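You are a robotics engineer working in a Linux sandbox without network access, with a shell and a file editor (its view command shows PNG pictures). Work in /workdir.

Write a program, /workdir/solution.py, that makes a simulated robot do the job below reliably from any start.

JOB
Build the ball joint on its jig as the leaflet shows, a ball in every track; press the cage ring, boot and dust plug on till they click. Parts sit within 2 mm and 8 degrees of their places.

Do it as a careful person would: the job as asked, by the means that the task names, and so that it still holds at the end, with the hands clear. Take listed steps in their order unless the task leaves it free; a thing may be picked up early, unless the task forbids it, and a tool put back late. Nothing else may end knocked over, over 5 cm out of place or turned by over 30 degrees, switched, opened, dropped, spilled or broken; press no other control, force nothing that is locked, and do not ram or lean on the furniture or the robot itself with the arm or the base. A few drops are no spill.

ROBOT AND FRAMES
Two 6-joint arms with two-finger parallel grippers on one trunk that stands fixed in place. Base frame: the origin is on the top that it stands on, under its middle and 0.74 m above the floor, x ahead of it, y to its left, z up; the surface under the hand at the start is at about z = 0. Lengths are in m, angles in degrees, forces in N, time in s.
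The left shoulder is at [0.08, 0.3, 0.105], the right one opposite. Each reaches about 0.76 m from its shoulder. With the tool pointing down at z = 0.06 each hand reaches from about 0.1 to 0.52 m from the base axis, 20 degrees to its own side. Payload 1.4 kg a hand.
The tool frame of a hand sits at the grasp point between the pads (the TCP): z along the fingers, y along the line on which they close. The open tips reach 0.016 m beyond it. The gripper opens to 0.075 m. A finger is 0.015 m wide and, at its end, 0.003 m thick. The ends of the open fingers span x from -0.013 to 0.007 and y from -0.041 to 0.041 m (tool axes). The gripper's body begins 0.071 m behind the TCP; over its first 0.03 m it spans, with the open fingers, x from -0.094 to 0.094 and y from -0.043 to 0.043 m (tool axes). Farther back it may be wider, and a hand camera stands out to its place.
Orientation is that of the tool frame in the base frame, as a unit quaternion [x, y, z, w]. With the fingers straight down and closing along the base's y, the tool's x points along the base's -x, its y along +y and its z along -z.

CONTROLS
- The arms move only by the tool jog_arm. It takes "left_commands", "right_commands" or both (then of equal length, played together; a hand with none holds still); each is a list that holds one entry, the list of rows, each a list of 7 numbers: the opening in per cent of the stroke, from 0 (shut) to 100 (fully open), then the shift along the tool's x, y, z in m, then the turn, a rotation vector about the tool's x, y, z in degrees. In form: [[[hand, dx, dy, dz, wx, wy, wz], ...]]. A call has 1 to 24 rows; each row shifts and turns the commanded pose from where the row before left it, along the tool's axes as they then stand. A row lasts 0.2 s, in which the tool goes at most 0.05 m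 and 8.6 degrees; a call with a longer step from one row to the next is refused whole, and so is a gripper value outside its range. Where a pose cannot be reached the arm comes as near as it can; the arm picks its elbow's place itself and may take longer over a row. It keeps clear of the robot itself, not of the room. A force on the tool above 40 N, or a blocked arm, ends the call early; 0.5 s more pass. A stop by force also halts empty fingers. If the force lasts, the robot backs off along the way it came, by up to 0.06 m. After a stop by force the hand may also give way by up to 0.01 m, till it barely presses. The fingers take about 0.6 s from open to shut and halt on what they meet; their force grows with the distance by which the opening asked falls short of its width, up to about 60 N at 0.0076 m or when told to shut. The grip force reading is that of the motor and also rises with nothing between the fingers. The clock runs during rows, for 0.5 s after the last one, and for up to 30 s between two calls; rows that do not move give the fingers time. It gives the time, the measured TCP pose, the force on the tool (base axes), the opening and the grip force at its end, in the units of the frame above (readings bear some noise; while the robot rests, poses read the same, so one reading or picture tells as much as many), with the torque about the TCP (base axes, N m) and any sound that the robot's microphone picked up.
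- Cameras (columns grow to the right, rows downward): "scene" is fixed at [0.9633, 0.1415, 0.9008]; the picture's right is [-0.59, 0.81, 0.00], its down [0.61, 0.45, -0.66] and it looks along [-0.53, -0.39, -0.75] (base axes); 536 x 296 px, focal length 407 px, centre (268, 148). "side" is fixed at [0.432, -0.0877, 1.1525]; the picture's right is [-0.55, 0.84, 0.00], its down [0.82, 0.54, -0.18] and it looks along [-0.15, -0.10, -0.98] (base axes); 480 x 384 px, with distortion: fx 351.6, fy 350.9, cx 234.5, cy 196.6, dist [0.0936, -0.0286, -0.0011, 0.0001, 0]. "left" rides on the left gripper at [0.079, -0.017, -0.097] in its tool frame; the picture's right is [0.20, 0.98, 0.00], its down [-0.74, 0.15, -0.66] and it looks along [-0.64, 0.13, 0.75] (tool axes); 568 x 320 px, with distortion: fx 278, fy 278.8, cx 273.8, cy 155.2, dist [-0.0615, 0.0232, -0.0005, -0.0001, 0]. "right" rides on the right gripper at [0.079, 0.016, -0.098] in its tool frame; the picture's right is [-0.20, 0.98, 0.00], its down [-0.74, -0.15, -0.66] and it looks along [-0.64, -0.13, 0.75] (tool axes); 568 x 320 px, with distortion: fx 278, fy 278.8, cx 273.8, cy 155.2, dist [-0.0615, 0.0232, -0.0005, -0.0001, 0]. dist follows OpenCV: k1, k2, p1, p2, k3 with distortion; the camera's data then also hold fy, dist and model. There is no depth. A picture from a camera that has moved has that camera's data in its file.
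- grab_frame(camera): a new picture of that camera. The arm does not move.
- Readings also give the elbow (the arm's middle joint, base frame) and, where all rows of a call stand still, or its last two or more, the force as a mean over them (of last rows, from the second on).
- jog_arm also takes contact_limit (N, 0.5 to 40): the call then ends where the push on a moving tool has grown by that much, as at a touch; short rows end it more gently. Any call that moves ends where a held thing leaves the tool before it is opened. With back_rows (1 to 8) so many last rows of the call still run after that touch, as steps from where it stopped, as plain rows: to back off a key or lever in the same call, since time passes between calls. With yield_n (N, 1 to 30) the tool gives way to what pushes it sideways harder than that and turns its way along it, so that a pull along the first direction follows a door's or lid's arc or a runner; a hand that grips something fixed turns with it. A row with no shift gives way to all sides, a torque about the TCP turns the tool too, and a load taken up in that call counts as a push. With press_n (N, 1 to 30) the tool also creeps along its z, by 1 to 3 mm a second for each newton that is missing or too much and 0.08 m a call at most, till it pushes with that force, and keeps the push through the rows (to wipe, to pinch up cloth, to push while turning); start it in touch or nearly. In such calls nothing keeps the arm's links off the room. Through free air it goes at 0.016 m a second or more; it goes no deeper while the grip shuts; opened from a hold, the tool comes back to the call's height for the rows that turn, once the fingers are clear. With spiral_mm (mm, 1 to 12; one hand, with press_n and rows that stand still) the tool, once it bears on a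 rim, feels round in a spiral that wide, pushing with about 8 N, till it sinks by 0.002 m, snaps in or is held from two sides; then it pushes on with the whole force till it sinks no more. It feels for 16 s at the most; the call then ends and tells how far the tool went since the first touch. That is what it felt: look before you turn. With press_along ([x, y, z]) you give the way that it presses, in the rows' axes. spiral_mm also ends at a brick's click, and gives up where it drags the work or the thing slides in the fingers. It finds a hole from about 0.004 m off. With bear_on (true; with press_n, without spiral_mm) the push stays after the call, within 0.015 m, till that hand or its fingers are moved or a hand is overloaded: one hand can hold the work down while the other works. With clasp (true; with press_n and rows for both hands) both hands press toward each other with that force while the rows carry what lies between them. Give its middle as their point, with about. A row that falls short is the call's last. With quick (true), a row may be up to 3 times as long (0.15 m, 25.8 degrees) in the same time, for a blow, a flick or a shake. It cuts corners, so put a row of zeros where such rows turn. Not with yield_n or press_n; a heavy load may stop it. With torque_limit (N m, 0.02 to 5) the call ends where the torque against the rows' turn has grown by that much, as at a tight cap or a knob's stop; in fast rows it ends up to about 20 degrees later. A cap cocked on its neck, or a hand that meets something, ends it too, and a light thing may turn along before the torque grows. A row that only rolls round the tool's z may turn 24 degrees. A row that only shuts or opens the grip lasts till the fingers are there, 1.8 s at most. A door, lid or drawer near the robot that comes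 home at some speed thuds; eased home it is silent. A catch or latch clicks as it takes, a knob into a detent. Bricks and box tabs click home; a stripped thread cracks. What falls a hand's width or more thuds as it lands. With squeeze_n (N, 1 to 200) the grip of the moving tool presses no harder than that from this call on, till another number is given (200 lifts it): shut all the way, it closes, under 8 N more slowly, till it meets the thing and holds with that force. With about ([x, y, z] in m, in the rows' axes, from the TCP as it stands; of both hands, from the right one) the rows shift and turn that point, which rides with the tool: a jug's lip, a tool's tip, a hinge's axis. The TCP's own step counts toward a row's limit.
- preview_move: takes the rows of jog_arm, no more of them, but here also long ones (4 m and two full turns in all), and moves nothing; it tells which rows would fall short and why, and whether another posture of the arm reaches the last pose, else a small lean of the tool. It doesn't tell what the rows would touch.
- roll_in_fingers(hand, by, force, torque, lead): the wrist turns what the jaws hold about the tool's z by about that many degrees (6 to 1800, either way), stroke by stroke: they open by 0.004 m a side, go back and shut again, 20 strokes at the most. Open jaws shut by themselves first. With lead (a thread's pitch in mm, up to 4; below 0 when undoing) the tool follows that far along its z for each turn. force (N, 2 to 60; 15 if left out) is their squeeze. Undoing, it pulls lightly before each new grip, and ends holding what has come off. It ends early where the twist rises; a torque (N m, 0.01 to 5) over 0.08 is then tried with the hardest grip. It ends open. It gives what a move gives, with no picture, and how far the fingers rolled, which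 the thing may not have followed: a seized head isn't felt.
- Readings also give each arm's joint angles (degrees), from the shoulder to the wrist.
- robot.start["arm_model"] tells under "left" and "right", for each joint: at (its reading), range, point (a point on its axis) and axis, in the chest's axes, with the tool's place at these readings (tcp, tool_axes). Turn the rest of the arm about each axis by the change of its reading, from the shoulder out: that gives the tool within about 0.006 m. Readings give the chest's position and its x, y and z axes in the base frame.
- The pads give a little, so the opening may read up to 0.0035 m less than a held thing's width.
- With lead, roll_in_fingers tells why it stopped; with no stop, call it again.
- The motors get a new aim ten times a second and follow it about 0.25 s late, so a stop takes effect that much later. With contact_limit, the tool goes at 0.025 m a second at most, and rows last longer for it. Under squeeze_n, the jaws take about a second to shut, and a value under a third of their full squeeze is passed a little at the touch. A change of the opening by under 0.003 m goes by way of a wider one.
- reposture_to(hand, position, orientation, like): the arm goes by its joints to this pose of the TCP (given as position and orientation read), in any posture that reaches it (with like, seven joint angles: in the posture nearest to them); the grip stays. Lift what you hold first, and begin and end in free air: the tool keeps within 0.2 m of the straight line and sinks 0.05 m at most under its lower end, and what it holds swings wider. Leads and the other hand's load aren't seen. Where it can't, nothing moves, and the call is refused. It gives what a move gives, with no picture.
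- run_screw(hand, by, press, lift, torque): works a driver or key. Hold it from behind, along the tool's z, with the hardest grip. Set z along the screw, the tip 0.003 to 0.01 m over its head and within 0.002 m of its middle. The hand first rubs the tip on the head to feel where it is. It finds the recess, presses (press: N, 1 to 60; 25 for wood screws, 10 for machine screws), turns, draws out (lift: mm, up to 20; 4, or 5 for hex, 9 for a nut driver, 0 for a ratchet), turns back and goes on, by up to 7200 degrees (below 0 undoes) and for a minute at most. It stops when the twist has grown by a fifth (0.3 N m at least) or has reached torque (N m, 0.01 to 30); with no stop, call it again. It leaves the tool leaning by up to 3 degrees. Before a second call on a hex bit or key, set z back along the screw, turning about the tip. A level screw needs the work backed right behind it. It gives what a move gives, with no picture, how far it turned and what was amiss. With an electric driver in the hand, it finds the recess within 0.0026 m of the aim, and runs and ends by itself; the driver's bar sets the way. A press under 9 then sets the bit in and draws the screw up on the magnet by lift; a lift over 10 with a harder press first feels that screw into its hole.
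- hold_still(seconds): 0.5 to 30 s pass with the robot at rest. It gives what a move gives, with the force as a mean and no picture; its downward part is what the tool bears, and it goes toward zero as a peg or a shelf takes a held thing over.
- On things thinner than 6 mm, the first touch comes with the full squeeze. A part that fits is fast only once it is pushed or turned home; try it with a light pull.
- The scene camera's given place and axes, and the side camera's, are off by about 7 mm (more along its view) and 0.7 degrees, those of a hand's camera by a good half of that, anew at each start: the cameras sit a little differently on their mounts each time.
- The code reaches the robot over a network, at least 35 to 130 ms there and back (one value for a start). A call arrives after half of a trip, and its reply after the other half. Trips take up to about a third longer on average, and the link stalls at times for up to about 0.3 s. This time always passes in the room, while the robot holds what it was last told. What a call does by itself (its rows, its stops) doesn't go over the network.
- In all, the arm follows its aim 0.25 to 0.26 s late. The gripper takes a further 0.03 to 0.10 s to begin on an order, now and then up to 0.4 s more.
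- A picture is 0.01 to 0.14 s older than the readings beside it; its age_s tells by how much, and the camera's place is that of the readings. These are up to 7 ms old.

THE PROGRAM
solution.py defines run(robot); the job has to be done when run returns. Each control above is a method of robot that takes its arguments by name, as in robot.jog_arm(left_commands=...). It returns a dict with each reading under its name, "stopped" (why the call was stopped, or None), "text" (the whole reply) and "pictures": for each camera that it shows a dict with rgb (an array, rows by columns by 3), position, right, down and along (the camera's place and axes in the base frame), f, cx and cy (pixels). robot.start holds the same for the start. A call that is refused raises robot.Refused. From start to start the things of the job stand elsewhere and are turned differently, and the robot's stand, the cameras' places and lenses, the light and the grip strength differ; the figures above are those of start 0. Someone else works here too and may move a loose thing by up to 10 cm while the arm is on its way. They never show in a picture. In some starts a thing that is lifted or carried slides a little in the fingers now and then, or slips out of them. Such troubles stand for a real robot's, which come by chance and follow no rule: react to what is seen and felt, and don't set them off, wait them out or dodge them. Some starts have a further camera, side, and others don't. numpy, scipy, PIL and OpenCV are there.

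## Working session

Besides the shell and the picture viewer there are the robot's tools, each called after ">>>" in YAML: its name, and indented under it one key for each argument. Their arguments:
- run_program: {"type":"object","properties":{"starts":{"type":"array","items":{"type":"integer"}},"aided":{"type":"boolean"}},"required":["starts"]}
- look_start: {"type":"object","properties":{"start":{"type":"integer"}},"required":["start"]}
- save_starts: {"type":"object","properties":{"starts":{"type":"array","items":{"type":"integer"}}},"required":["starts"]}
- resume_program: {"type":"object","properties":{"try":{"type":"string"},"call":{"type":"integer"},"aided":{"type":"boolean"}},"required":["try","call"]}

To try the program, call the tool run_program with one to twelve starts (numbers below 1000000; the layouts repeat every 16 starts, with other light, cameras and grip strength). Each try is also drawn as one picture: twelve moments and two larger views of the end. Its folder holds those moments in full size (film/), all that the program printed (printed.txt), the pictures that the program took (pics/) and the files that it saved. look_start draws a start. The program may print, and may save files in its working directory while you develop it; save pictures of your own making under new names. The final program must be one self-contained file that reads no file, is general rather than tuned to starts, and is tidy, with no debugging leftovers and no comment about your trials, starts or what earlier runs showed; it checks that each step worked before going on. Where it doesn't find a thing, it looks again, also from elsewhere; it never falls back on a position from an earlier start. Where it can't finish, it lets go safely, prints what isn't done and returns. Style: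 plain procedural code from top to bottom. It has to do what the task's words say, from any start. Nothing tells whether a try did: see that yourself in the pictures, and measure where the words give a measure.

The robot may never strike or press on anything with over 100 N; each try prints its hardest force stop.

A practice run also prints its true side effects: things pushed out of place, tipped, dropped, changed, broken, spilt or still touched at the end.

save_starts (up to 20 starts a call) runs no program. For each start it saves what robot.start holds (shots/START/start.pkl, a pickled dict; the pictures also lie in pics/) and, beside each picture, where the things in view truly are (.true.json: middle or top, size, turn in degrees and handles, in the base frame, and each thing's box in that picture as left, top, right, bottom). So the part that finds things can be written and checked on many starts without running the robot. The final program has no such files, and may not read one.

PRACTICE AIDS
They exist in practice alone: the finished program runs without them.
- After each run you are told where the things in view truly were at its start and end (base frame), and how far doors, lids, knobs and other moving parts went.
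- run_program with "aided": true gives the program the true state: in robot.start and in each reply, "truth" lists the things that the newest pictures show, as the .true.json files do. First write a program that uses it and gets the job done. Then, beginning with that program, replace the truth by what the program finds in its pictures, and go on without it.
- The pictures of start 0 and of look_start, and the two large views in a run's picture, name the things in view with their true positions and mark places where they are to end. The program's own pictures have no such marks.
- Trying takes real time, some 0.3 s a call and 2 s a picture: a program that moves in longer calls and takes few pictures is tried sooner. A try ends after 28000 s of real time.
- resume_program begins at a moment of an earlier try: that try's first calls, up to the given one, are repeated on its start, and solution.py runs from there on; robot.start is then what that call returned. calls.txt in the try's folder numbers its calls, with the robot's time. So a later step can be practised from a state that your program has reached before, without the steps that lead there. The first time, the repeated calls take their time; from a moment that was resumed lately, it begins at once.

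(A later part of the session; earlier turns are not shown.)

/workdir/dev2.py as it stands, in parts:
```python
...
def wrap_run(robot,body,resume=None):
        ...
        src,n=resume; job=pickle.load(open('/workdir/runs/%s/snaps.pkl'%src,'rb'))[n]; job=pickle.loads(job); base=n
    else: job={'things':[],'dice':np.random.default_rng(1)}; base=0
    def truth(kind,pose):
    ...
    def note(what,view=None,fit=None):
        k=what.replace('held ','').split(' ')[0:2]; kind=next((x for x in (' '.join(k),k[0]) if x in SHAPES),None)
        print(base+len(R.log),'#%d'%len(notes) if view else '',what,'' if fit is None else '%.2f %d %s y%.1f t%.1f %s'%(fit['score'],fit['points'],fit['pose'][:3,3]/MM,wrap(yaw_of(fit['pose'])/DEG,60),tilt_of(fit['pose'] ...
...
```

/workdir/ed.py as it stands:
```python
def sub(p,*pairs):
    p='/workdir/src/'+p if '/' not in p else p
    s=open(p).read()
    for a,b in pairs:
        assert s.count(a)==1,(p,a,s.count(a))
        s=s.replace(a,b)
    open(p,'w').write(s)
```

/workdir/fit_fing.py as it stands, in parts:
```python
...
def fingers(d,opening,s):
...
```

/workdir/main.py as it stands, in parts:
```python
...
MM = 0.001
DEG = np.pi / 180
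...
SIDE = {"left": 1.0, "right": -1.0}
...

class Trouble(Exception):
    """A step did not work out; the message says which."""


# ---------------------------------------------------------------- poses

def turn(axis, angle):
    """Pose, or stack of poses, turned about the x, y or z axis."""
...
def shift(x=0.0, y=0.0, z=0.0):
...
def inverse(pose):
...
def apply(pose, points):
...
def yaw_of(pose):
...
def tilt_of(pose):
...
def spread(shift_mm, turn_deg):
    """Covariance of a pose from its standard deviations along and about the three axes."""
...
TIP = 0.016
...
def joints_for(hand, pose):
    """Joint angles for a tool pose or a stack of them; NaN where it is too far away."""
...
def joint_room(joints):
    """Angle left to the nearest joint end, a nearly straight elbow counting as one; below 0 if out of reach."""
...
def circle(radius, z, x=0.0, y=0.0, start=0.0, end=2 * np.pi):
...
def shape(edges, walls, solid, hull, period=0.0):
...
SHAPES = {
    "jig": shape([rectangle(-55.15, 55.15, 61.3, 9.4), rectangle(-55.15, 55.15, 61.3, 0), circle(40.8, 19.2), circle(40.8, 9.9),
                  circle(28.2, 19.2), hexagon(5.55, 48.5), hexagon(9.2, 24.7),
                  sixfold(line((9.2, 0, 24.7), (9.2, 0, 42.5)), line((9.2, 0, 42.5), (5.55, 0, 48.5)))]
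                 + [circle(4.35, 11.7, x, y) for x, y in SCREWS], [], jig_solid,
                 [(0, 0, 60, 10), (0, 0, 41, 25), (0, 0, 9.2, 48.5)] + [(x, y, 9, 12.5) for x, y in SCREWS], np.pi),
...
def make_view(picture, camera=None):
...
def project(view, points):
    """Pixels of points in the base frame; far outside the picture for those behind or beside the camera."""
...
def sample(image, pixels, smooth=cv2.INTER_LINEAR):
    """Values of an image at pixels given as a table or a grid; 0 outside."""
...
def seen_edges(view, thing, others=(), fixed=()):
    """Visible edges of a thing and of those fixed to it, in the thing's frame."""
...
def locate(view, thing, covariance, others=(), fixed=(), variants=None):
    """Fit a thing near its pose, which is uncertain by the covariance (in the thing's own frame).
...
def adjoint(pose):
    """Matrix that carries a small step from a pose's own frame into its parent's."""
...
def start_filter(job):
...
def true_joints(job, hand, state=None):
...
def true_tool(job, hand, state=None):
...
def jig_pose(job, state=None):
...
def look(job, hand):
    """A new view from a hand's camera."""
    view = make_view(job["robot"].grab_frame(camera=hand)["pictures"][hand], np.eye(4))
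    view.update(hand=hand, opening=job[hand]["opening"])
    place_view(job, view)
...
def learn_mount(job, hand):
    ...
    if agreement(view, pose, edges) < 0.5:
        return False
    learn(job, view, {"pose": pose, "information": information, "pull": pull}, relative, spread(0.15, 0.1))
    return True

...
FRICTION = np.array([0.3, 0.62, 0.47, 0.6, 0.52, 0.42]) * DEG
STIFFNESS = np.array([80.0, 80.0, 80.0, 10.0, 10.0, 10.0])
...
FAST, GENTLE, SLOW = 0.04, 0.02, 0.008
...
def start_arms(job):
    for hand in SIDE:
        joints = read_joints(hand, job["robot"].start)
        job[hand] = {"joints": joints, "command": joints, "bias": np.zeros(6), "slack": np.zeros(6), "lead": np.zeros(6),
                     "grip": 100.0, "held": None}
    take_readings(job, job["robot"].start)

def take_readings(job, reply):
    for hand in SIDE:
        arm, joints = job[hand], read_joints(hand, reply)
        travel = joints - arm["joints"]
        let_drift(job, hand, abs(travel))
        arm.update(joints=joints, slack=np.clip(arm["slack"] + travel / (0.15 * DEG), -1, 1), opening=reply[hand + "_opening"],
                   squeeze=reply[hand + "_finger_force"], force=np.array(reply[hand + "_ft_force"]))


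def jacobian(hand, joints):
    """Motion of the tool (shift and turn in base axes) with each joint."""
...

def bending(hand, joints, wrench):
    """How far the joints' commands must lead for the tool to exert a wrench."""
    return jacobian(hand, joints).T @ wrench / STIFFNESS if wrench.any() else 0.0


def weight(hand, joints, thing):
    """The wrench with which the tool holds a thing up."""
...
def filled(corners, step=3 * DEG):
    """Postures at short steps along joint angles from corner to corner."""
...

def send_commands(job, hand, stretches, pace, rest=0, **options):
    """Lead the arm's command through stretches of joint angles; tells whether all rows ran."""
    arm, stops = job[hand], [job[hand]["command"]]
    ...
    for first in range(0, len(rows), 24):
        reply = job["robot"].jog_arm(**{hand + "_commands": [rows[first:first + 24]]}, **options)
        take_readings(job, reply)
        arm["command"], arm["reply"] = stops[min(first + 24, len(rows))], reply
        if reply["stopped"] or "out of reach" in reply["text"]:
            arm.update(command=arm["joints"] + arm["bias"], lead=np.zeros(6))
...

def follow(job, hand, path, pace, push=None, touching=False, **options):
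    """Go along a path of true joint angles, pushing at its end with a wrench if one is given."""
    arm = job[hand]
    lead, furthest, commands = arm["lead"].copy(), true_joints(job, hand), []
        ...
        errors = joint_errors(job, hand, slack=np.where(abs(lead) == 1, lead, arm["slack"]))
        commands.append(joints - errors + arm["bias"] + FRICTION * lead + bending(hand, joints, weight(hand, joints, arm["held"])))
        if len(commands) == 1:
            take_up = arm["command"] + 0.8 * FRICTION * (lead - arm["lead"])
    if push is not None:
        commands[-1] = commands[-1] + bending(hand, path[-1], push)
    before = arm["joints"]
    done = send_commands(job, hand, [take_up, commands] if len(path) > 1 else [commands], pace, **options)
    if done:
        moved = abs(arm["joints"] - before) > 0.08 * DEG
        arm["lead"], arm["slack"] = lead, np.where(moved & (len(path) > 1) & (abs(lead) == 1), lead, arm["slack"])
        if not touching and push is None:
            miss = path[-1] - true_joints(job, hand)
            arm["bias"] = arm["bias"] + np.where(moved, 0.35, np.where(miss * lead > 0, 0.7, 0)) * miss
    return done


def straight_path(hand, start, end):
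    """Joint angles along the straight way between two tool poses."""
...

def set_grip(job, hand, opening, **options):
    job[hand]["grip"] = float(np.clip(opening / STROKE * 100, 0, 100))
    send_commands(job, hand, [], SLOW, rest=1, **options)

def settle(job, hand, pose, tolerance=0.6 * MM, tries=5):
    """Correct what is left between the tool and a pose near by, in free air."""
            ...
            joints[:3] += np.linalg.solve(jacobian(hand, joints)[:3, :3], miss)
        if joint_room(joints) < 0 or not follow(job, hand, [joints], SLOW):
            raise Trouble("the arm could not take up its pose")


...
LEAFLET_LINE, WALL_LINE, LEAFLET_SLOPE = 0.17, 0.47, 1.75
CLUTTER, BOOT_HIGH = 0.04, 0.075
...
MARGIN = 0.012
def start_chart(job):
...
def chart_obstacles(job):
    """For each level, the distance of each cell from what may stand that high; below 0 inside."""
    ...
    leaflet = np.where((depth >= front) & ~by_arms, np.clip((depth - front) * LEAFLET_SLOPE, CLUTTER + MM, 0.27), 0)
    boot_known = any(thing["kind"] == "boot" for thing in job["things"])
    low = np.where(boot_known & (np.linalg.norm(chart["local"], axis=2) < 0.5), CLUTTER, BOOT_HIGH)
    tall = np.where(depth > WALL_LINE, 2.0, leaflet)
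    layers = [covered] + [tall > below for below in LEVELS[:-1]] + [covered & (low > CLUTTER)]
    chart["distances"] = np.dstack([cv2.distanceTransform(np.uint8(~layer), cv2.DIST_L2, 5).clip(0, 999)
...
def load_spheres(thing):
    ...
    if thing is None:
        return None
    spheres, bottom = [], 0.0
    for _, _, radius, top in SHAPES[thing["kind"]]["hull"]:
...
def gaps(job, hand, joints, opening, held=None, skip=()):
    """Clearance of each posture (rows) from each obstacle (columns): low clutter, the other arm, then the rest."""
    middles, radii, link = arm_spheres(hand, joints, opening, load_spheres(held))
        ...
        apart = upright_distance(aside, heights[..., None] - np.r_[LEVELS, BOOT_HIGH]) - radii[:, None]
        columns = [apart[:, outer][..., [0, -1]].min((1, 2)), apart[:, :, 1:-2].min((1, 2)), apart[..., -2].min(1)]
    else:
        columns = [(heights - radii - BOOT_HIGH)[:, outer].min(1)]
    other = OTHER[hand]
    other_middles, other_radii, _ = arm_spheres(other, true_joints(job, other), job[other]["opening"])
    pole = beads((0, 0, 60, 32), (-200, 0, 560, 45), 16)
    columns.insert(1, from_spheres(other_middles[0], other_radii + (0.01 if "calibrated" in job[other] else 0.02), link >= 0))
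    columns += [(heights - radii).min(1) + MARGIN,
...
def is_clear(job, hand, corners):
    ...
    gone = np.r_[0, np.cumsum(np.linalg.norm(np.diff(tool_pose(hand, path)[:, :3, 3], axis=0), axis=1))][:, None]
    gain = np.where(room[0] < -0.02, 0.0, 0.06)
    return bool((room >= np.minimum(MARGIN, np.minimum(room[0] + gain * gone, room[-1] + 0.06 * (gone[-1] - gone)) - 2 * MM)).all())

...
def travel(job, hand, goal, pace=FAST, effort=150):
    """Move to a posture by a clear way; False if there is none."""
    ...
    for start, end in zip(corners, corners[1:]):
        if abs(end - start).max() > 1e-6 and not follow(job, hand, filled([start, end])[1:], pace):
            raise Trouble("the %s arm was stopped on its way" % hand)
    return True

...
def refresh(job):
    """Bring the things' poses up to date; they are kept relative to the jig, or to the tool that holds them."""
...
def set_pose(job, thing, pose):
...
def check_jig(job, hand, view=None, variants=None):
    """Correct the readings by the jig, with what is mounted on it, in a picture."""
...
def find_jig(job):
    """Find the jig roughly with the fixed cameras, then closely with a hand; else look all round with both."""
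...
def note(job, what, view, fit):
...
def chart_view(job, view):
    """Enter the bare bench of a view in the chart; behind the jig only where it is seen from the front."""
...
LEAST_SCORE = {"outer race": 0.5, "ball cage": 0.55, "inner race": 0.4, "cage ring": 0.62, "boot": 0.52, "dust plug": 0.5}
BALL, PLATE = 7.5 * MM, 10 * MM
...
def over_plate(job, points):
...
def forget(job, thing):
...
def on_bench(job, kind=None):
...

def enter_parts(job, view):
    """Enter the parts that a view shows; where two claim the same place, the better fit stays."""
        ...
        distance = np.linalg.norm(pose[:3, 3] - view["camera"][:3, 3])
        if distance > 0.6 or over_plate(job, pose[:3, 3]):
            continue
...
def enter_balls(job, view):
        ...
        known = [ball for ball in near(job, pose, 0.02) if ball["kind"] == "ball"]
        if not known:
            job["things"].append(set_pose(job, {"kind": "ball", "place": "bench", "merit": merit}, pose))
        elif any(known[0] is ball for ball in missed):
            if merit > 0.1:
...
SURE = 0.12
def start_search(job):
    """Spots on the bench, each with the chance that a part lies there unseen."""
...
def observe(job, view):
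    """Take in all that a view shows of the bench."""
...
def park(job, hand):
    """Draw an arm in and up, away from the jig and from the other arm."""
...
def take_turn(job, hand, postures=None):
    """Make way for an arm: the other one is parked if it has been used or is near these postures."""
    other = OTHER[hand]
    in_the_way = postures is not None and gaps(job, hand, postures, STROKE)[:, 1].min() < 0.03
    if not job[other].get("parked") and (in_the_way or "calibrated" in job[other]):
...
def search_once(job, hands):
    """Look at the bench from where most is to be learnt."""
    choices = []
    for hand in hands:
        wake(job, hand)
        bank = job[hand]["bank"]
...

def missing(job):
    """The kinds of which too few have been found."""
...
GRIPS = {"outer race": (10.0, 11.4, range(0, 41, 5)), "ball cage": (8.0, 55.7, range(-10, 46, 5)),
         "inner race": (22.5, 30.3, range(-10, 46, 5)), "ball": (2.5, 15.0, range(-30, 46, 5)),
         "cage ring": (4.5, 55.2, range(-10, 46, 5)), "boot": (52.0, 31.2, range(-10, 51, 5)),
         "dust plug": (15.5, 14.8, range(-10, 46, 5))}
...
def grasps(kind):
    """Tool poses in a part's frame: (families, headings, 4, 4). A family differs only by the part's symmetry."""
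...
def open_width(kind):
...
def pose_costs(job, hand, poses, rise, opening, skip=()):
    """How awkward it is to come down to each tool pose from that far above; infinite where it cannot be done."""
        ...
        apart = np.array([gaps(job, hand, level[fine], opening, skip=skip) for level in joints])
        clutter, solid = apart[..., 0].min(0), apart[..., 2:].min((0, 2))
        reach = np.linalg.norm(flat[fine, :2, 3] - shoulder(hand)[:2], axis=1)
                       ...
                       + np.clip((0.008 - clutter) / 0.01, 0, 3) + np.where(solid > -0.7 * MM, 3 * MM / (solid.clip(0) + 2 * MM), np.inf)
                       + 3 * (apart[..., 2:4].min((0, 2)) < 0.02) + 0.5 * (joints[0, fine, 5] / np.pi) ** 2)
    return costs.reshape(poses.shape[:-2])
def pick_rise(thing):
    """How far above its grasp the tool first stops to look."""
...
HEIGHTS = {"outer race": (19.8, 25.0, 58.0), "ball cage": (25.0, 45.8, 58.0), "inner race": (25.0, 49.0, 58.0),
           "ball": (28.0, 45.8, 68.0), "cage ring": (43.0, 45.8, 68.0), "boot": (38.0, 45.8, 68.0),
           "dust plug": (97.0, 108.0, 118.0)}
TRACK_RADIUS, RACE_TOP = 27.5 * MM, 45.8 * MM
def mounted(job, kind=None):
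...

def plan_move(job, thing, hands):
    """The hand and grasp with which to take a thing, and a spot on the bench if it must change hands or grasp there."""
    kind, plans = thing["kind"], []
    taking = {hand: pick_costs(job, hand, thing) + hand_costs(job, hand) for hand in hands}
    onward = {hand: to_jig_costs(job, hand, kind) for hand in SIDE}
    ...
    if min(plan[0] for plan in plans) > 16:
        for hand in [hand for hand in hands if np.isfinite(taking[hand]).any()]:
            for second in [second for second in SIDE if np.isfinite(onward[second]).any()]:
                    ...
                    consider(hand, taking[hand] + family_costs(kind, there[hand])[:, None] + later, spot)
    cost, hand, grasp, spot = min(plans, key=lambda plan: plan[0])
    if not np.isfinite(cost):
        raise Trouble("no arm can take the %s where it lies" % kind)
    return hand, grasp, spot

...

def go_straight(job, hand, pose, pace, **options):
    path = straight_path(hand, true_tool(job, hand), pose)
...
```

View /workdir/tmp/m1.png

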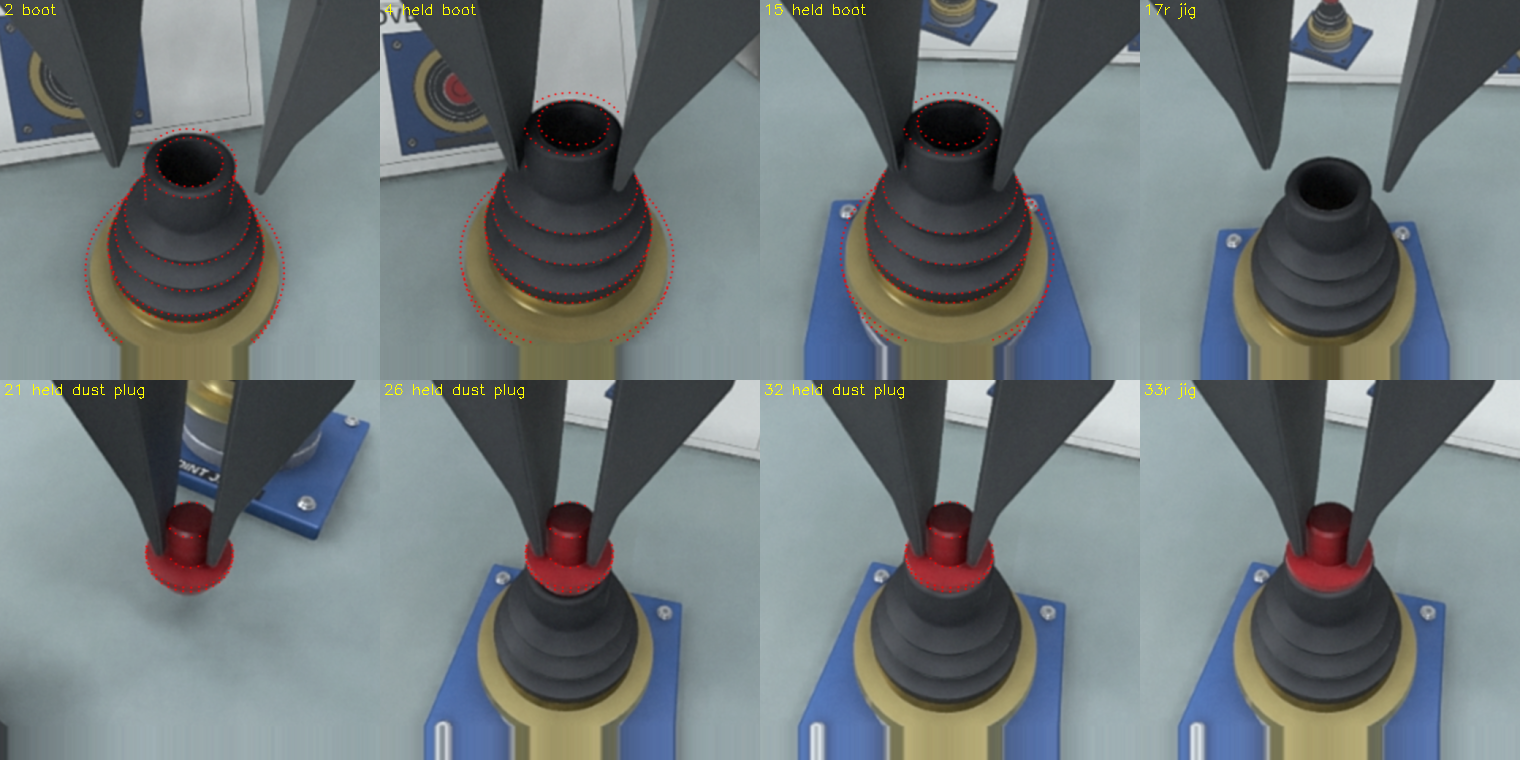

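```bash
cd /workdir && python3 - <<'EOF'
from ed import sub
sub('p01_head.py',('''class Trouble(Exception):
    """A step did not work out; the message says which."""
''','''class Trouble(Exception):
    """The job cannot go on; the message says why."""


class Mishap(Trouble):
    """A step did not work out, but may if it is tried again."""
'''))
sub('p05_calib.py',('''    view = make_view(job["robot"].grab_frame(camera=hand)["pictures"][hand], np.eye(4))
''','''    reply = job["robot"].grab_frame(camera=hand)
    job["heard"] += str(reply.get("heard") or "")
    view = make_view(reply["pictures"][hand], np.eye(4))
'''))
sub('p06_motion.py',
('''def take_readings(job, reply):
''','''def take_readings(job, reply):
    job["heard"] += str(reply.get("heard") or "")
'''),
('''        arm.update(joints=joints, slack=np.clip(arm["slack"] + travel / (0.15 * DEG), -1, 1), opening=reply[hand + "_opening"],
                   squeeze=reply[hand + "_finger_force"], force=np.array(reply[hand + "_ft_force"]))
''','''        arm.update(joints=joints, slack=np.clip(arm["slack"] + travel / (0.15 * DEG), -1, 1), opening=reply[hand + "_opening"])
'''),
('''"""Lead the arm's command through stretches of joint angles; tells whether all rows ran."""''','''"""Lead the arm's command through stretches of joint angles."""'''),
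('''        arm["command"], arm["reply"] = stops[min(first + 24, len(rows))], reply
''','''        arm["command"] = stops[min(first + 24, len(rows))]
'''),
('''            return False
    return True
''','''            raise Mishap("the %s arm was stopped (%s)" % (hand, reply["stopped"] or "out of reach"))
'''),
('''def follow(job, hand, path, pace, push=None, touching=False, **options):
    """Go along a path of true joint angles, pushing at its end with a wrench if one is given."""
''','''def follow(job, hand, path, pace, push=None):
    """Go along a path of true joint angles; in touch with something, push is the force with which to bear down on it."""
'''),
('''        commands.append(joints - errors + arm["bias"] + FRICTION * lead + bending(hand, joints, weight(hand, joints, arm["held"])))
''','''        wrench = weight(hand, joints, arm["held"]) - [0, 0, push or 0, 0, 0, 0]
        commands.append(joints - errors + arm["bias"] + FRICTION * lead + jacobian(hand, joints).T @ wrench / STIFFNESS)
'''),
('''def bending(hand, joints, wrench):
    """How far the joints' commands must lead for the tool to exert a wrench."""
    return jacobian(hand, joints).T @ wrench / STIFFNESS if wrench.any() else 0.0


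''',''),
('''    if push is not None:
        commands[-1] = commands[-1] + bending(hand, path[-1], push)
    before = arm["joints"]
    done = send_commands(job, hand, [take_up, commands] if len(path) > 1 else [commands], pace, **options)
    if done:
        moved = abs(arm["joints"] - before) > 0.08 * DEG
        arm["lead"], arm["slack"] = lead, np.where(moved & (len(path) > 1) & (abs(lead) == 1), lead, arm["slack"])
        if not touching and push is None:
            miss = path[-1] - true_joints(job, hand)
            arm["bias"] = arm["bias"] + np.where(moved, 0.35, np.where(miss * lead > 0, 0.7, 0)) * miss
    return done
''','''    before = arm["joints"]
    send_commands(job, hand, [take_up, commands] if len(path) > 1 else [commands], pace)
    moved = abs(arm["joints"] - before) > 0.08 * DEG
    arm["lead"], arm["slack"] = lead, np.where(moved & (len(path) > 1) & (abs(lead) == 1), lead, arm["slack"])
    if push is None:
        miss = path[-1] - true_joints(job, hand)
        arm["bias"] = arm["bias"] + np.where(moved, 0.35, np.where(miss * lead > 0, 0.7, 0)) * miss
'''),
('''def send_commands(job, hand, stretches, pace, rest=0, **options):''','''def send_commands(job, hand, stretches, pace, rest=0):'''),
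('''[rows[first:first + 24]]}, **options)''','''[rows[first:first + 24]]})'''),
('''def set_grip(job, hand, opening, **options):''','''def set_grip(job, hand, opening):'''),
('''rest=1, **options)''','''rest=1)'''),
('''        if joint_room(joints) < 0 or not follow(job, hand, [joints], SLOW):
            raise Trouble("the arm could not take up its pose")
''','''        if joint_room(joints) < 0:
            raise Mishap("a pose is out of the %s arm's reach" % hand)
        follow(job, hand, [joints], SLOW)
'''))
sub('p07_plan.py',
('''        if abs(end - start).max() > 1e-6 and not follow(job, hand, filled([start, end])[1:], pace):
            raise Trouble("the %s arm was stopped on its way" % hand)
''','''        if abs(end - start).max() > 1e-6:
            follow(job, hand, filled([start, end])[1:], pace)
'''),
('''    boot_known = any(thing["kind"] == "boot" for thing in job["things"])
    low = np.where(boot_known & (np.linalg.norm(chart["local"], axis=2) < 0.5), CLUTTER, BOOT_HIGH)
''','''    boots = [thing for thing in job["things"] if thing["kind"] == "boot"]
    high = covered & ((np.linalg.norm(chart["local"], axis=2) > 0.5) | (not boots))
    for boot in boots:
        high |= (np.linalg.norm(points - boot["pose"][:2, 3], axis=2) < 0.145) & (boot["place"] == "bench")
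'''),
('''+ [covered & (low > CLUTTER)]''','''+ [high]'''),
('''    """Clearance of each posture (rows) from each obstacle (columns): low clutter, the other arm, then the rest."""''',
'''    """Clearance of each posture (rows) from each obstacle (columns).

    The columns begin with the charted clutter, the room that moved things may take up, and the other arm.
    """'''),
('''        columns = [apart[:, outer][..., [0, -1]].min((1, 2)), apart[:, :, 1:-2].min((1, 2)), apart[..., -2].min(1)]
    else:
        columns = [(heights - radii - BOOT_HIGH)[:, outer].min(1)]
''','''        columns = [apart[:, outer, 0].min(1), np.minimum(apart[..., -1], heights - radii - CLUTTER)[:, outer].min(1),
                   apart[:, :, 1:-2].min((1, 2)), apart[..., -2].min(1)]
    else:
        columns = [(heights - radii - BOOT_HIGH)[:, outer].min(1)] * 2
'''),
('columns.insert(1,','columns.insert(2,'),
('''gain = np.where(room[0] < -0.02, 0.0, 0.06)
    return bool((room >= np.minimum(MARGIN, np.minimum(room[0] + gain * gone, room[-1] + 0.06 * (gone[-1] - gone)) - 2 * MM)).all())''',
'''gain = np.where(np.arange(room.shape[1]) < 2, 0.25, np.where(room[0] < -0.02, 0.0, 0.06))
    return bool((room >= np.minimum(MARGIN, np.minimum(room[0] + gain * gone, room[-1] + gain * (gone[-1] - gone)) - 2 * MM)).all())'''))
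sub('p09_survey.py',
('STROKE)[:, 1].min()','STROKE)[:, 2].min()'),
('''def enter_parts(''','''def on_leaflet(job, view, pose, radius):
    """Whether something seen behind the jig has no bare bench round it, and so is only a picture."""
    pixels = project(view, apply(pose, circle(radius / MM + 14, 0)[:, :3] * MM))
    return (inverse(jig_pose(job)) @ pose)[0, 3] > LEAFLET_LINE and sample(np.float32(view["bare"]), pixels).mean() < 0.25


def enter_parts('''),
('''if distance > 0.6 or over_plate(job, pose[:3, 3]):''','''if distance > 0.6 or over_plate(job, pose[:3, 3]) or on_leaflet(job, view, pose, SHAPES[kind]["radius"]):'''),
('''        if not known:
''','''        if not known and merit > 0 and not on_leaflet(job, view, pose, BALL):
'''),
('''        elif any(known[0]''','''        elif known and any(known[0]'''),
('''def missing(job):''','''def suspect(job, place, reach):
    """Parts may lie unseen round a place."""
    job["doubt"] = job["doubt"] + 2 * np.exp(-(np.linalg.norm((job["spots"] - place)[:, :2], axis=1) / reach) ** 2)


def missing(job):'''))
sub('p10_grasp.py',
('apart[..., 2:].min((0, 2))','apart[..., 3:].min((0, 2))'),
('apart[..., 2:4].min','apart[..., 3:5].min'),
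('''        raise Trouble("no arm can take the %s where it lies" % kind)
    return hand, grasp, spot''','''        return None
    return hand, grasp, spot'''),
('''    cost, hand, grasp, spot = min(plans, key=lambda plan: plan[0])
    if not np.isfinite(cost):
        return None
    return hand, grasp, spot''','''    best = min(plans, key=lambda plan: plan[0])
    return best[1:] if np.isfinite(best[0]) else None'''),
('def plan_move(job, thing, hands):','def plan_move(job, thing):'),
('hand_costs(job, hand) for hand in hands}','hand_costs(job, hand) for hand in SIDE}'),
('    for hand in hands:\n        consider','    for hand in SIDE:\n        consider'),
('[hand for hand in hands if','[hand for hand in SIDE if'),
('"cage ring": (43.0, 45.8, 68.0), "boot": (38.0, 45.8, 68.0),\n           "dust plug": (97.0, 108.0, 118.0)}','"cage ring": (42.8, 45.8, 68.0), "boot": (41.4, 49.0, 70.0),\n           "dust plug": (98.8, 109.0, 120.0)}'))
s=open('src/p11_take.py').read()
s=s[:s.index('def go_straight')]+'''def go_straight(job, hand, pose, pace, push=None):
    path = straight_path(hand, true_tool(job, hand), pose)
    if joint_room(path).min() < 0:
        raise Mishap("a pose is out of the %s arm's reach" % hand)
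    follow(job, hand, path, pace, push)
    refresh(job)


def lift(job, hand, rise):
    """Lift the tool straight up by that much, or as far as the arm reaches."""
    path = straight_path(hand, true_tool(job, hand), shift(z=rise) @ true_tool(job, hand))
    path = path[np.cumprod(joint_room(path) > 0.5 * DEG) > 0]
    if len(path) and rise > 0:
        follow(job, hand, path, SLOW)
    refresh(job)


def holds(job, hand, kind):
    """Whether the fingers stand as far apart as that part is wide."""
    return -4.0 < job[hand]["opening"] / MM - GRIPS[kind][1] < 2.5


def check_held(job, hand, view):
    """Find how a held part sits in the fingers. A ball's outline is too faint for that; its width must do."""
    thing = job[hand]["held"]
    refresh(job)
    if not holds(job, hand, thing["kind"]):
        raise Mishap("the %s is not between the fingers" % thing["kind"])
    if thing["kind"] == "ball":
        note(job, "held ball", view, {"pose": thing["pose"], "edges": seen_edges(view, thing), "score": 0, "points": 0})
        return
    to_thing = adjoint(inverse(thing["in_tool"]) @ shift(z=TIP / 2))
    for size in (1, 3):
        doubt = to_thing @ spread((1.5 * size, 0.3, 1.5 * size), (0.4 * size, 1.5 * size, 1.5 * size)) @ to_thing.T
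        fit = locate(view, thing, doubt)
        note(job, "held " + thing["kind"], view, fit)
        if fit is not None and fit["score"] > LEAST_SCORE[thing["kind"]] - 0.05:
            thing["in_tool"] = inverse(view["tool"]) @ fit["pose"]
            refresh(job)
            return
    raise Mishap("the %s cannot be made out in the fingers" % thing["kind"])


def find_anew(job, hand, thing, reach):
    """Look at a thing once more. If it is gone from its place, the bench round there has to be searched."""
    view = look(job, hand)
    if not relocate(job, view, thing, reach):
        forget(job, thing)
        observe(job, view)
        suspect(job, thing["pose"][:3, 3], 0.1)
        raise Mishap("the %s is not where it was seen" % thing["kind"])
    chart_view(job, view)
    chart_obstacles(job)


def choose_thing(job, kind):
    """The surest thing of a kind that can be taken, and the plan for it; the bench is searched till there is one."""
    for searches in range(30):
        sure = [thing for thing in on_bench(job, kind) if thing["merit"] > (SURE if kind == "ball" else 0.06) * (searches < 8)]
        for thing in sorted(sure, key=lambda thing: np.linalg.norm(thing["from_jig"][:2, 3]) * (kind == "ball") - 3 * min(thing["merit"], 0.3)):
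            plan = plan_move(job, thing)
            if plan is not None:
                return thing, plan
            suspect(job, thing["pose"][:3, 3], 0.08 / (1 + searches))
        search_once(job, SIDE if searches > 2 else [hand for hand in SIDE if "calibrated" in job[hand]])
    raise Trouble("no %s was found within reach" % kind)


def take(job, kind):
    """Take a part off the bench. Gives the hand, and a spot on the bench if the part must be passed on there."""
    for _ in range(4):
        thing, (hand, grasp, spot) = choose_thing(job, kind)
        planned = thing["from_jig"]
        if "calibrated" not in job[hand]:
            take_turn(job, hand, joints_for(hand, thing["pose"] @ grasp)[None])
            continue
        above = joints_for(hand, shift(z=pick_rise(thing)) @ thing["pose"] @ grasp)
        take_turn(job, hand, np.array([above, joints_for(hand, thing["pose"] @ grasp)]))
        set_grip(job, hand, open_width(kind))
        if not travel(job, hand, above):
            thing["merit"] /= 2
            suspect(job, thing["pose"][:3, 3], 0.1)
            raise Mishap("there is no clear way to the %s" % kind)
        find_anew(job, hand, thing, 0.022)
        moved = inverse(planned) @ thing["from_jig"]
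        if np.linalg.norm(moved[:3, 3]) < 0.014 and abs(yaw_of(moved)) < 12 * DEG:
            break
    else:
        raise Mishap("the %s does not stay in its place" % kind)
    low = max(SHAPES[kind]["height"] + 5 * MM - GRIPS[kind][0] * MM, 0.015)
    go_straight(job, hand, shift(z=low) @ thing["pose"] @ grasp, GENTLE)
    find_anew(job, hand, thing, 6 * MM)
    go_straight(job, hand, thing["pose"] @ grasp, SLOW, push=0)
    find_anew(job, hand, thing, 4 * MM)
    miss = (true_tool(job, hand) - thing["pose"] @ grasp)[:3, 3]
    if np.linalg.norm(miss) > 6 * MM:
        raise Mishap("the fingers did not get down round the %s" % kind)
    settle(job, hand, thing["pose"] @ grasp, 1.3 * MM, 2)
    set_grip(job, hand, 0.0)
    if not holds(job, hand, kind):
        set_grip(job, hand, open_width(kind))
        raise Mishap("the fingers missed the %s" % kind)
    in_tool, measured = inverse(grasp), inverse(true_tool(job, hand)) @ thing["pose"]
    in_tool[[0, 2], 3] = measured[[0, 2], 3]
    thing.update(place="hand", hand=hand, in_tool=in_tool, borne=True)
    job[hand]["held"] = thing
    lift(job, hand, 0.015)
    check_held(job, hand, look(job, hand))
    lift(job, hand, CLUTTER + MARGIN - thing["pose"][2, 3])
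    return hand, spot


'''
open('src/p11_take.py','w').write(s)
EOF
cat > src/p12_place.py <<'EOF'
# ---------------------------------------------------------------- putting a part in its place

SNAPPING = ("cage ring", "boot", "dust plug")
TOLERANCES = {"inner race": 1.3 * MM, "ball": 1.5 * MM, "outer race": 0.8 * MM}


def easiest_hold(job, hand, places, costs_at):
    """The place, turned within the held part's symmetry, that is easiest to reach; None if none can be."""
    thing = job[hand]["held"]
    kind, turns = thing["kind"], turn("z", np.arange(0, 2 * np.pi - 1e-6, SHAPES[thing["kind"]]["period"] or 15 * DEG))
    holds_ = turns @ inverse(thing["in_tool"])
    if kind == "ball":
        holds_ = grasps(kind).reshape(-1, 4, 4)
        holds_[:, :3, 3] = [0, 0, BALL] - holds_[:, :3, :3] @ apply(thing["in_tool"], [0, 0, BALL])
    costs = np.array([costs_at(place, holds_) for place in places])
    if not np.isfinite(costs).any():
        return None
    which, how = np.unravel_index(costs.argmin(), costs.shape)
    if kind == "ball":
        thing["in_tool"] = inverse(holds_[how])
        return places[which]
    return places[which] @ turns[how]


def tool_for(job, hand, seat, height):
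    """The tool's pose with the held part's foot that high over a seat, which is given relative to the jig."""
    return jig_pose(job) @ seat @ shift(z=height) @ inverse(job[hand]["held"]["in_tool"])


def off_seat(job, hand, seat):
    """The held part's pose relative to its seat."""
    return inverse(jig_pose(job) @ seat) @ true_tool(job, hand) @ job[hand]["held"]["in_tool"]


def carry(job, hand, seat, height):
    goal = joints_for(hand, tool_for(job, hand, seat, height))
    take_turn(job, hand, goal[None])
    if joint_room(goal) < 0 or not travel(job, hand, goal, GENTLE):
        raise Mishap("there is no clear way for the %s" % job[hand]["held"]["kind"])


def let_go(job, hand, place, pose, rise):
    """Take the load off the arm, open the fingers a little and lift them away."""
    thing = job[hand]["held"]
    go_straight(job, hand, true_tool(job, hand), SLOW, push=0)
    set_grip(job, hand, GRIPS[thing["kind"]][1] * MM + 6 * MM)
    job[hand]["held"], thing["place"] = None, place
    set_pose(job, thing, pose)
    lift(job, hand, rise)
    chart_obstacles(job)


def set_down(job, hand, spot=None):
    """Put the held part on a free spot of the bench."""
    thing, here = job[hand]["held"], true_tool(job, hand)[:3, 3]
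    kind, over = thing["kind"], CLUTTER + MARGIN
    spots = [spot] if spot is not None else sorted(free_spots(job, kind), key=lambda spot: np.linalg.norm(spot[:3, 3] - here))[:8]
    spot = easiest_hold(job, hand, spots, lambda spot, holds_: pose_costs(job, hand, spot @ holds_, over, open_width(kind)))
    if spot is None:
        raise Trouble("there is no room to set the %s down" % kind)
    seat = inverse(jig_pose(job)) @ spot
    carry(job, hand, seat, over)
    go_straight(job, hand, tool_for(job, hand, seat, 4 * MM), SLOW)
    thing["borne"] = False
    go_straight(job, hand, tool_for(job, hand, seat, -1.5 * MM), SLOW, push=0)
    let_go(job, hand, "bench", spot, pick_rise(dict(thing, pose=spot)))


def check_both(job, hand):
    """Measure the held part and the jig in one picture."""
    view = look(job, hand)
    check_held(job, hand, view)
    return check_jig(job, hand, view)


def line_up(job, hand, seat, height, tolerance):
    """Bring the held part over its seat, looking at both, till it is within the tolerance."""
    for _ in range(4):
        go_straight(job, hand, tool_for(job, hand, seat, height), SLOW)
        settle(job, hand, tool_for(job, hand, seat, height), tolerance)
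        seen = check_both(job, hand)
        off = off_seat(job, hand, seat)
        note(job, "off %s %.1f tilt %.1f" % (off[:3, 3] / MM, yaw_of(off) / DEG, tilt_of(off) / DEG), None, None)
        if seen and np.linalg.norm(off[:2, 3]) < 1.4 * tolerance and tilt_of(off) < 1.5 * DEG:
            return
    if not seen:
        raise Mishap("the jig cannot be made out")


def feel_round(job, hand, seat, radius):
    """Bear lightly on the rim and slide the part round in a small circle, twisting it to and fro."""
    height, keyed = off_seat(job, hand, seat)[2, 3], SHAPES[job[hand]["held"]["kind"]]["period"] > 0
    angles = np.linspace(0, 2 * np.pi, 13)
    seats = [seat @ shift(radius * np.cos(a), radius * np.sin(a)) @ turn("z", keyed * radius / 0.03 * np.sin(2 * a)) for a in angles]
    path = joints_for(hand, np.array([tool_for(job, hand, place, height) for place in seats + [seat]]))
    if joint_room(path).min() < 0:
        raise Mishap("a pose is out of the %s arm's reach" % hand)
    follow(job, hand, path, SLOW / 3, push=3.0)


def lower_in(job, hand, seat, height, entered):
    """Lower the held part to a height, feeling round till its foot is below the height entered."""
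    go_straight(job, hand, tool_for(job, hand, seat, height), SLOW / 2, push=0)
    for radius in (0.0, 1.0 * MM, 1.8 * MM, 2.6 * MM):
        if radius:
            feel_round(job, hand, seat, radius)
            go_straight(job, hand, tool_for(job, hand, seat, max(height, off_seat(job, hand, seat)[2, 3] - 3 * MM)), SLOW, push=0)
        check_both(job, hand)
        off = off_seat(job, hand, seat)
        note(job, "down %s %.1f tilt %.1f of %.1f %s" % (off[:3, 3] / MM, yaw_of(off) / DEG, tilt_of(off) / DEG, height / MM, job["heard"]), None, None)
        if off[2, 3] < entered or "snap" in job["heard"]:
            return
    raise Mishap("the %s does not go in" % job[hand]["held"]["kind"])


def press_home(job, hand, seat, sits):
    """Press harder step by step till the part is heard to snap in."""
    for force in (5.0, 9.0, 14.0, 20.0, 26.0):
        if "snap" in job["heard"]:
            break
        go_straight(job, hand, tool_for(job, hand, seat, sits), SLOW, push=force)
        note(job, "press %.0f %s %s" % (force, off_seat(job, hand, seat)[:3, 3] / MM, job["heard"]), None, None)
    if "snap" not in job["heard"]:
        raise Mishap("the %s did not click" % job[hand]["held"]["kind"])


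def mount_part(job, hand):
    """Carry the held part to the jig and put it in its place."""
    thing = job[hand]["held"]
    kind = thing["kind"]
    sits, meets, over = np.array(HEIGHTS[kind]) * MM
    seat = easiest_hold(job, hand, free_seats(job, kind), lambda seat, holds_: seat_costs(job, hand, kind, seat, holds_))
    if seat is None:
        set_down(job, hand)
        raise Mishap("the %s has to be taken anew" % kind)
    carry(job, hand, seat, over)
    check_both(job, hand)
    settle(job, hand, tool_for(job, hand, seat, over), 2 * MM)
    line_up(job, hand, seat, meets + 3 * MM, TOLERANCES.get(kind, 0.6 * MM))
    job["heard"], loose = "", release_height(kind, inverse(thing["in_tool"]))
    if kind == "ball":
        go_straight(job, hand, tool_for(job, hand, seat, loose), SLOW, push=0)
    elif kind in SNAPPING:
        lower_in(job, hand, seat, max(sits, meets - 6 * MM), max(sits + 1.5 * MM, meets - 2.5 * MM))
        press_home(job, hand, seat, sits)
    else:
        lower_in(job, hand, seat, loose - (loose == sits) * MM, loose + 1.7 * MM)
    thing["borne"] = False
    let_go(job, hand, "jig", jig_pose(job) @ seat @ shift(z=sits), over - loose)
    check_mounted(job, hand, thing)


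def check_mounted(job, hand, thing):
    view = look(job, hand)
    check_jig(job, hand, view)
    fit = locate(view, thing, spread((1, 1, 2), (1, 1, 3)), others_than(job, thing))
    note(job, "mounted " + thing["kind"], view, fit)
    if fit is not None:
        off = inverse(thing["pose"]) @ fit["pose"]
        note(job, "   seated %s %.1f tilt %.1f" % (off[:3, 3] / MM, yaw_of(off) / DEG, tilt_of(off) / DEG), None, None)


EOF
cat > src/p13_job.py <<'EOF'
# ---------------------------------------------------------------- the job

ORDER = ["outer race", "ball cage", "inner race"] + ["ball"] * 6 + ["cage ring", "boot", "dust plug"]


def recover(job):
    """After a mishap: note what has slipped out of the fingers, and lift the working hand clear."""
    for hand in [hand for hand in SIDE if "calibrated" in job[hand] and not job[hand]["parked"]]:
        send_commands(job, hand, [], SLOW, rest=3)
        thing, tool = job[hand]["held"], true_tool(job, hand)
        if thing is not None and not holds(job, hand, thing["kind"]):
            job[hand]["held"] = None
            forget(job, thing)
            suspect(job, tool[:3, 3], 0.2 if thing["kind"] == "ball" else 0.1)
        lowest = thing["pose"][2, 3] if job[hand]["held"] else tool[2, 3] - TIP
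        work = max(part["pose"][2, 3] + SHAPES[part["kind"]]["height"] for part in mounted(job))
        lift(job, hand, (work if over_plate(job, tool[:3, 3]) else CLUTTER) + MARGIN - lowest)


def fit_part(job, kind):
    """Get one part into its place, trying again after each mishap."""
    failures = 0
    for _ in range(14):
        try:
            hand = next((hand for hand in SIDE if job[hand]["held"]), None)
            if hand is not None and failures % 3 == 0:
                set_down(job, hand)
                hand = None
            if hand is None:
                hand, spot = take(job, kind)
                failures = 0
                if spot is not None:
                    set_down(job, hand, spot)
                    continue
            mount_part(job, hand)
            return
        except Mishap as mishap:
            print("trying again:", mishap)
            failures += 1
            recover(job)
    raise Trouble("the %s could not be fitted" % kind)


def prepare(job):
    """Find the jig, correct the nearer arm by it, and look the bench over."""
    start_filter(job)
    start_arms(job)
    hand = find_jig(job)
    start_chart(job)
    start_search(job)
    take_turn(job, hand)
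    for _ in range(6):
        if missing(job):
            search_once(job, [hand])


def stand_clear(job):
    """Set down what is still held and draw the arms that have worked back from the jig."""
    for hand in SIDE:
        if job[hand]["held"] is not None:
            set_down(job, hand)
        if "calibrated" in job[hand] and not job[hand]["parked"]:
            park(job, hand)


def run(robot):
    job = {"robot": robot, "things": [], "heard": "", "dice": np.random.default_rng(1)}
    left = list(ORDER)
    try:
        prepare(job)
        while left:
            fit_part(job, left[0])
            del left[0]
        print("the ball joint is built")
    except (Trouble, robot.Refused) as trouble:
        print("stopped: %s. Not fitted: %s" % (trouble, ", ".join(left)))
    try:
        stand_clear(job)
    except (Trouble, robot.Refused) as trouble:
        print("the arms could not be drawn back:", trouble)
EOF
python3 - <<'EOF'
from ed import sub
sub('p06_motion.py',('''"grip": 100.0, "held": None}''','''"grip": 100.0, "held": None, "parked": False}'''))
sub('/workdir/dev2.py',("job={'things':[],","job={'heard':'','things':[],"),("k=what.replace('held ','')","k=what.replace('held ','').replace('mounted ','')"))
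EOF
./build.sh; cat > solution.py <<'EOF'
import sys; sys.path.insert(0,'/workdir')
from main import *
import dev2
def body(job):
    prepare(job); print('missing',missing(job))
    for kind in ORDER:
        job['snap'](kind); fit_part(job,kind)
    job['snap']('end'); stand_clear(job); print('DONE'); print('DONE',file=sys.__stdout__)
def run(robot): dev2.wrap_run(robot,body)
EOF
```

```text
(no output)
```

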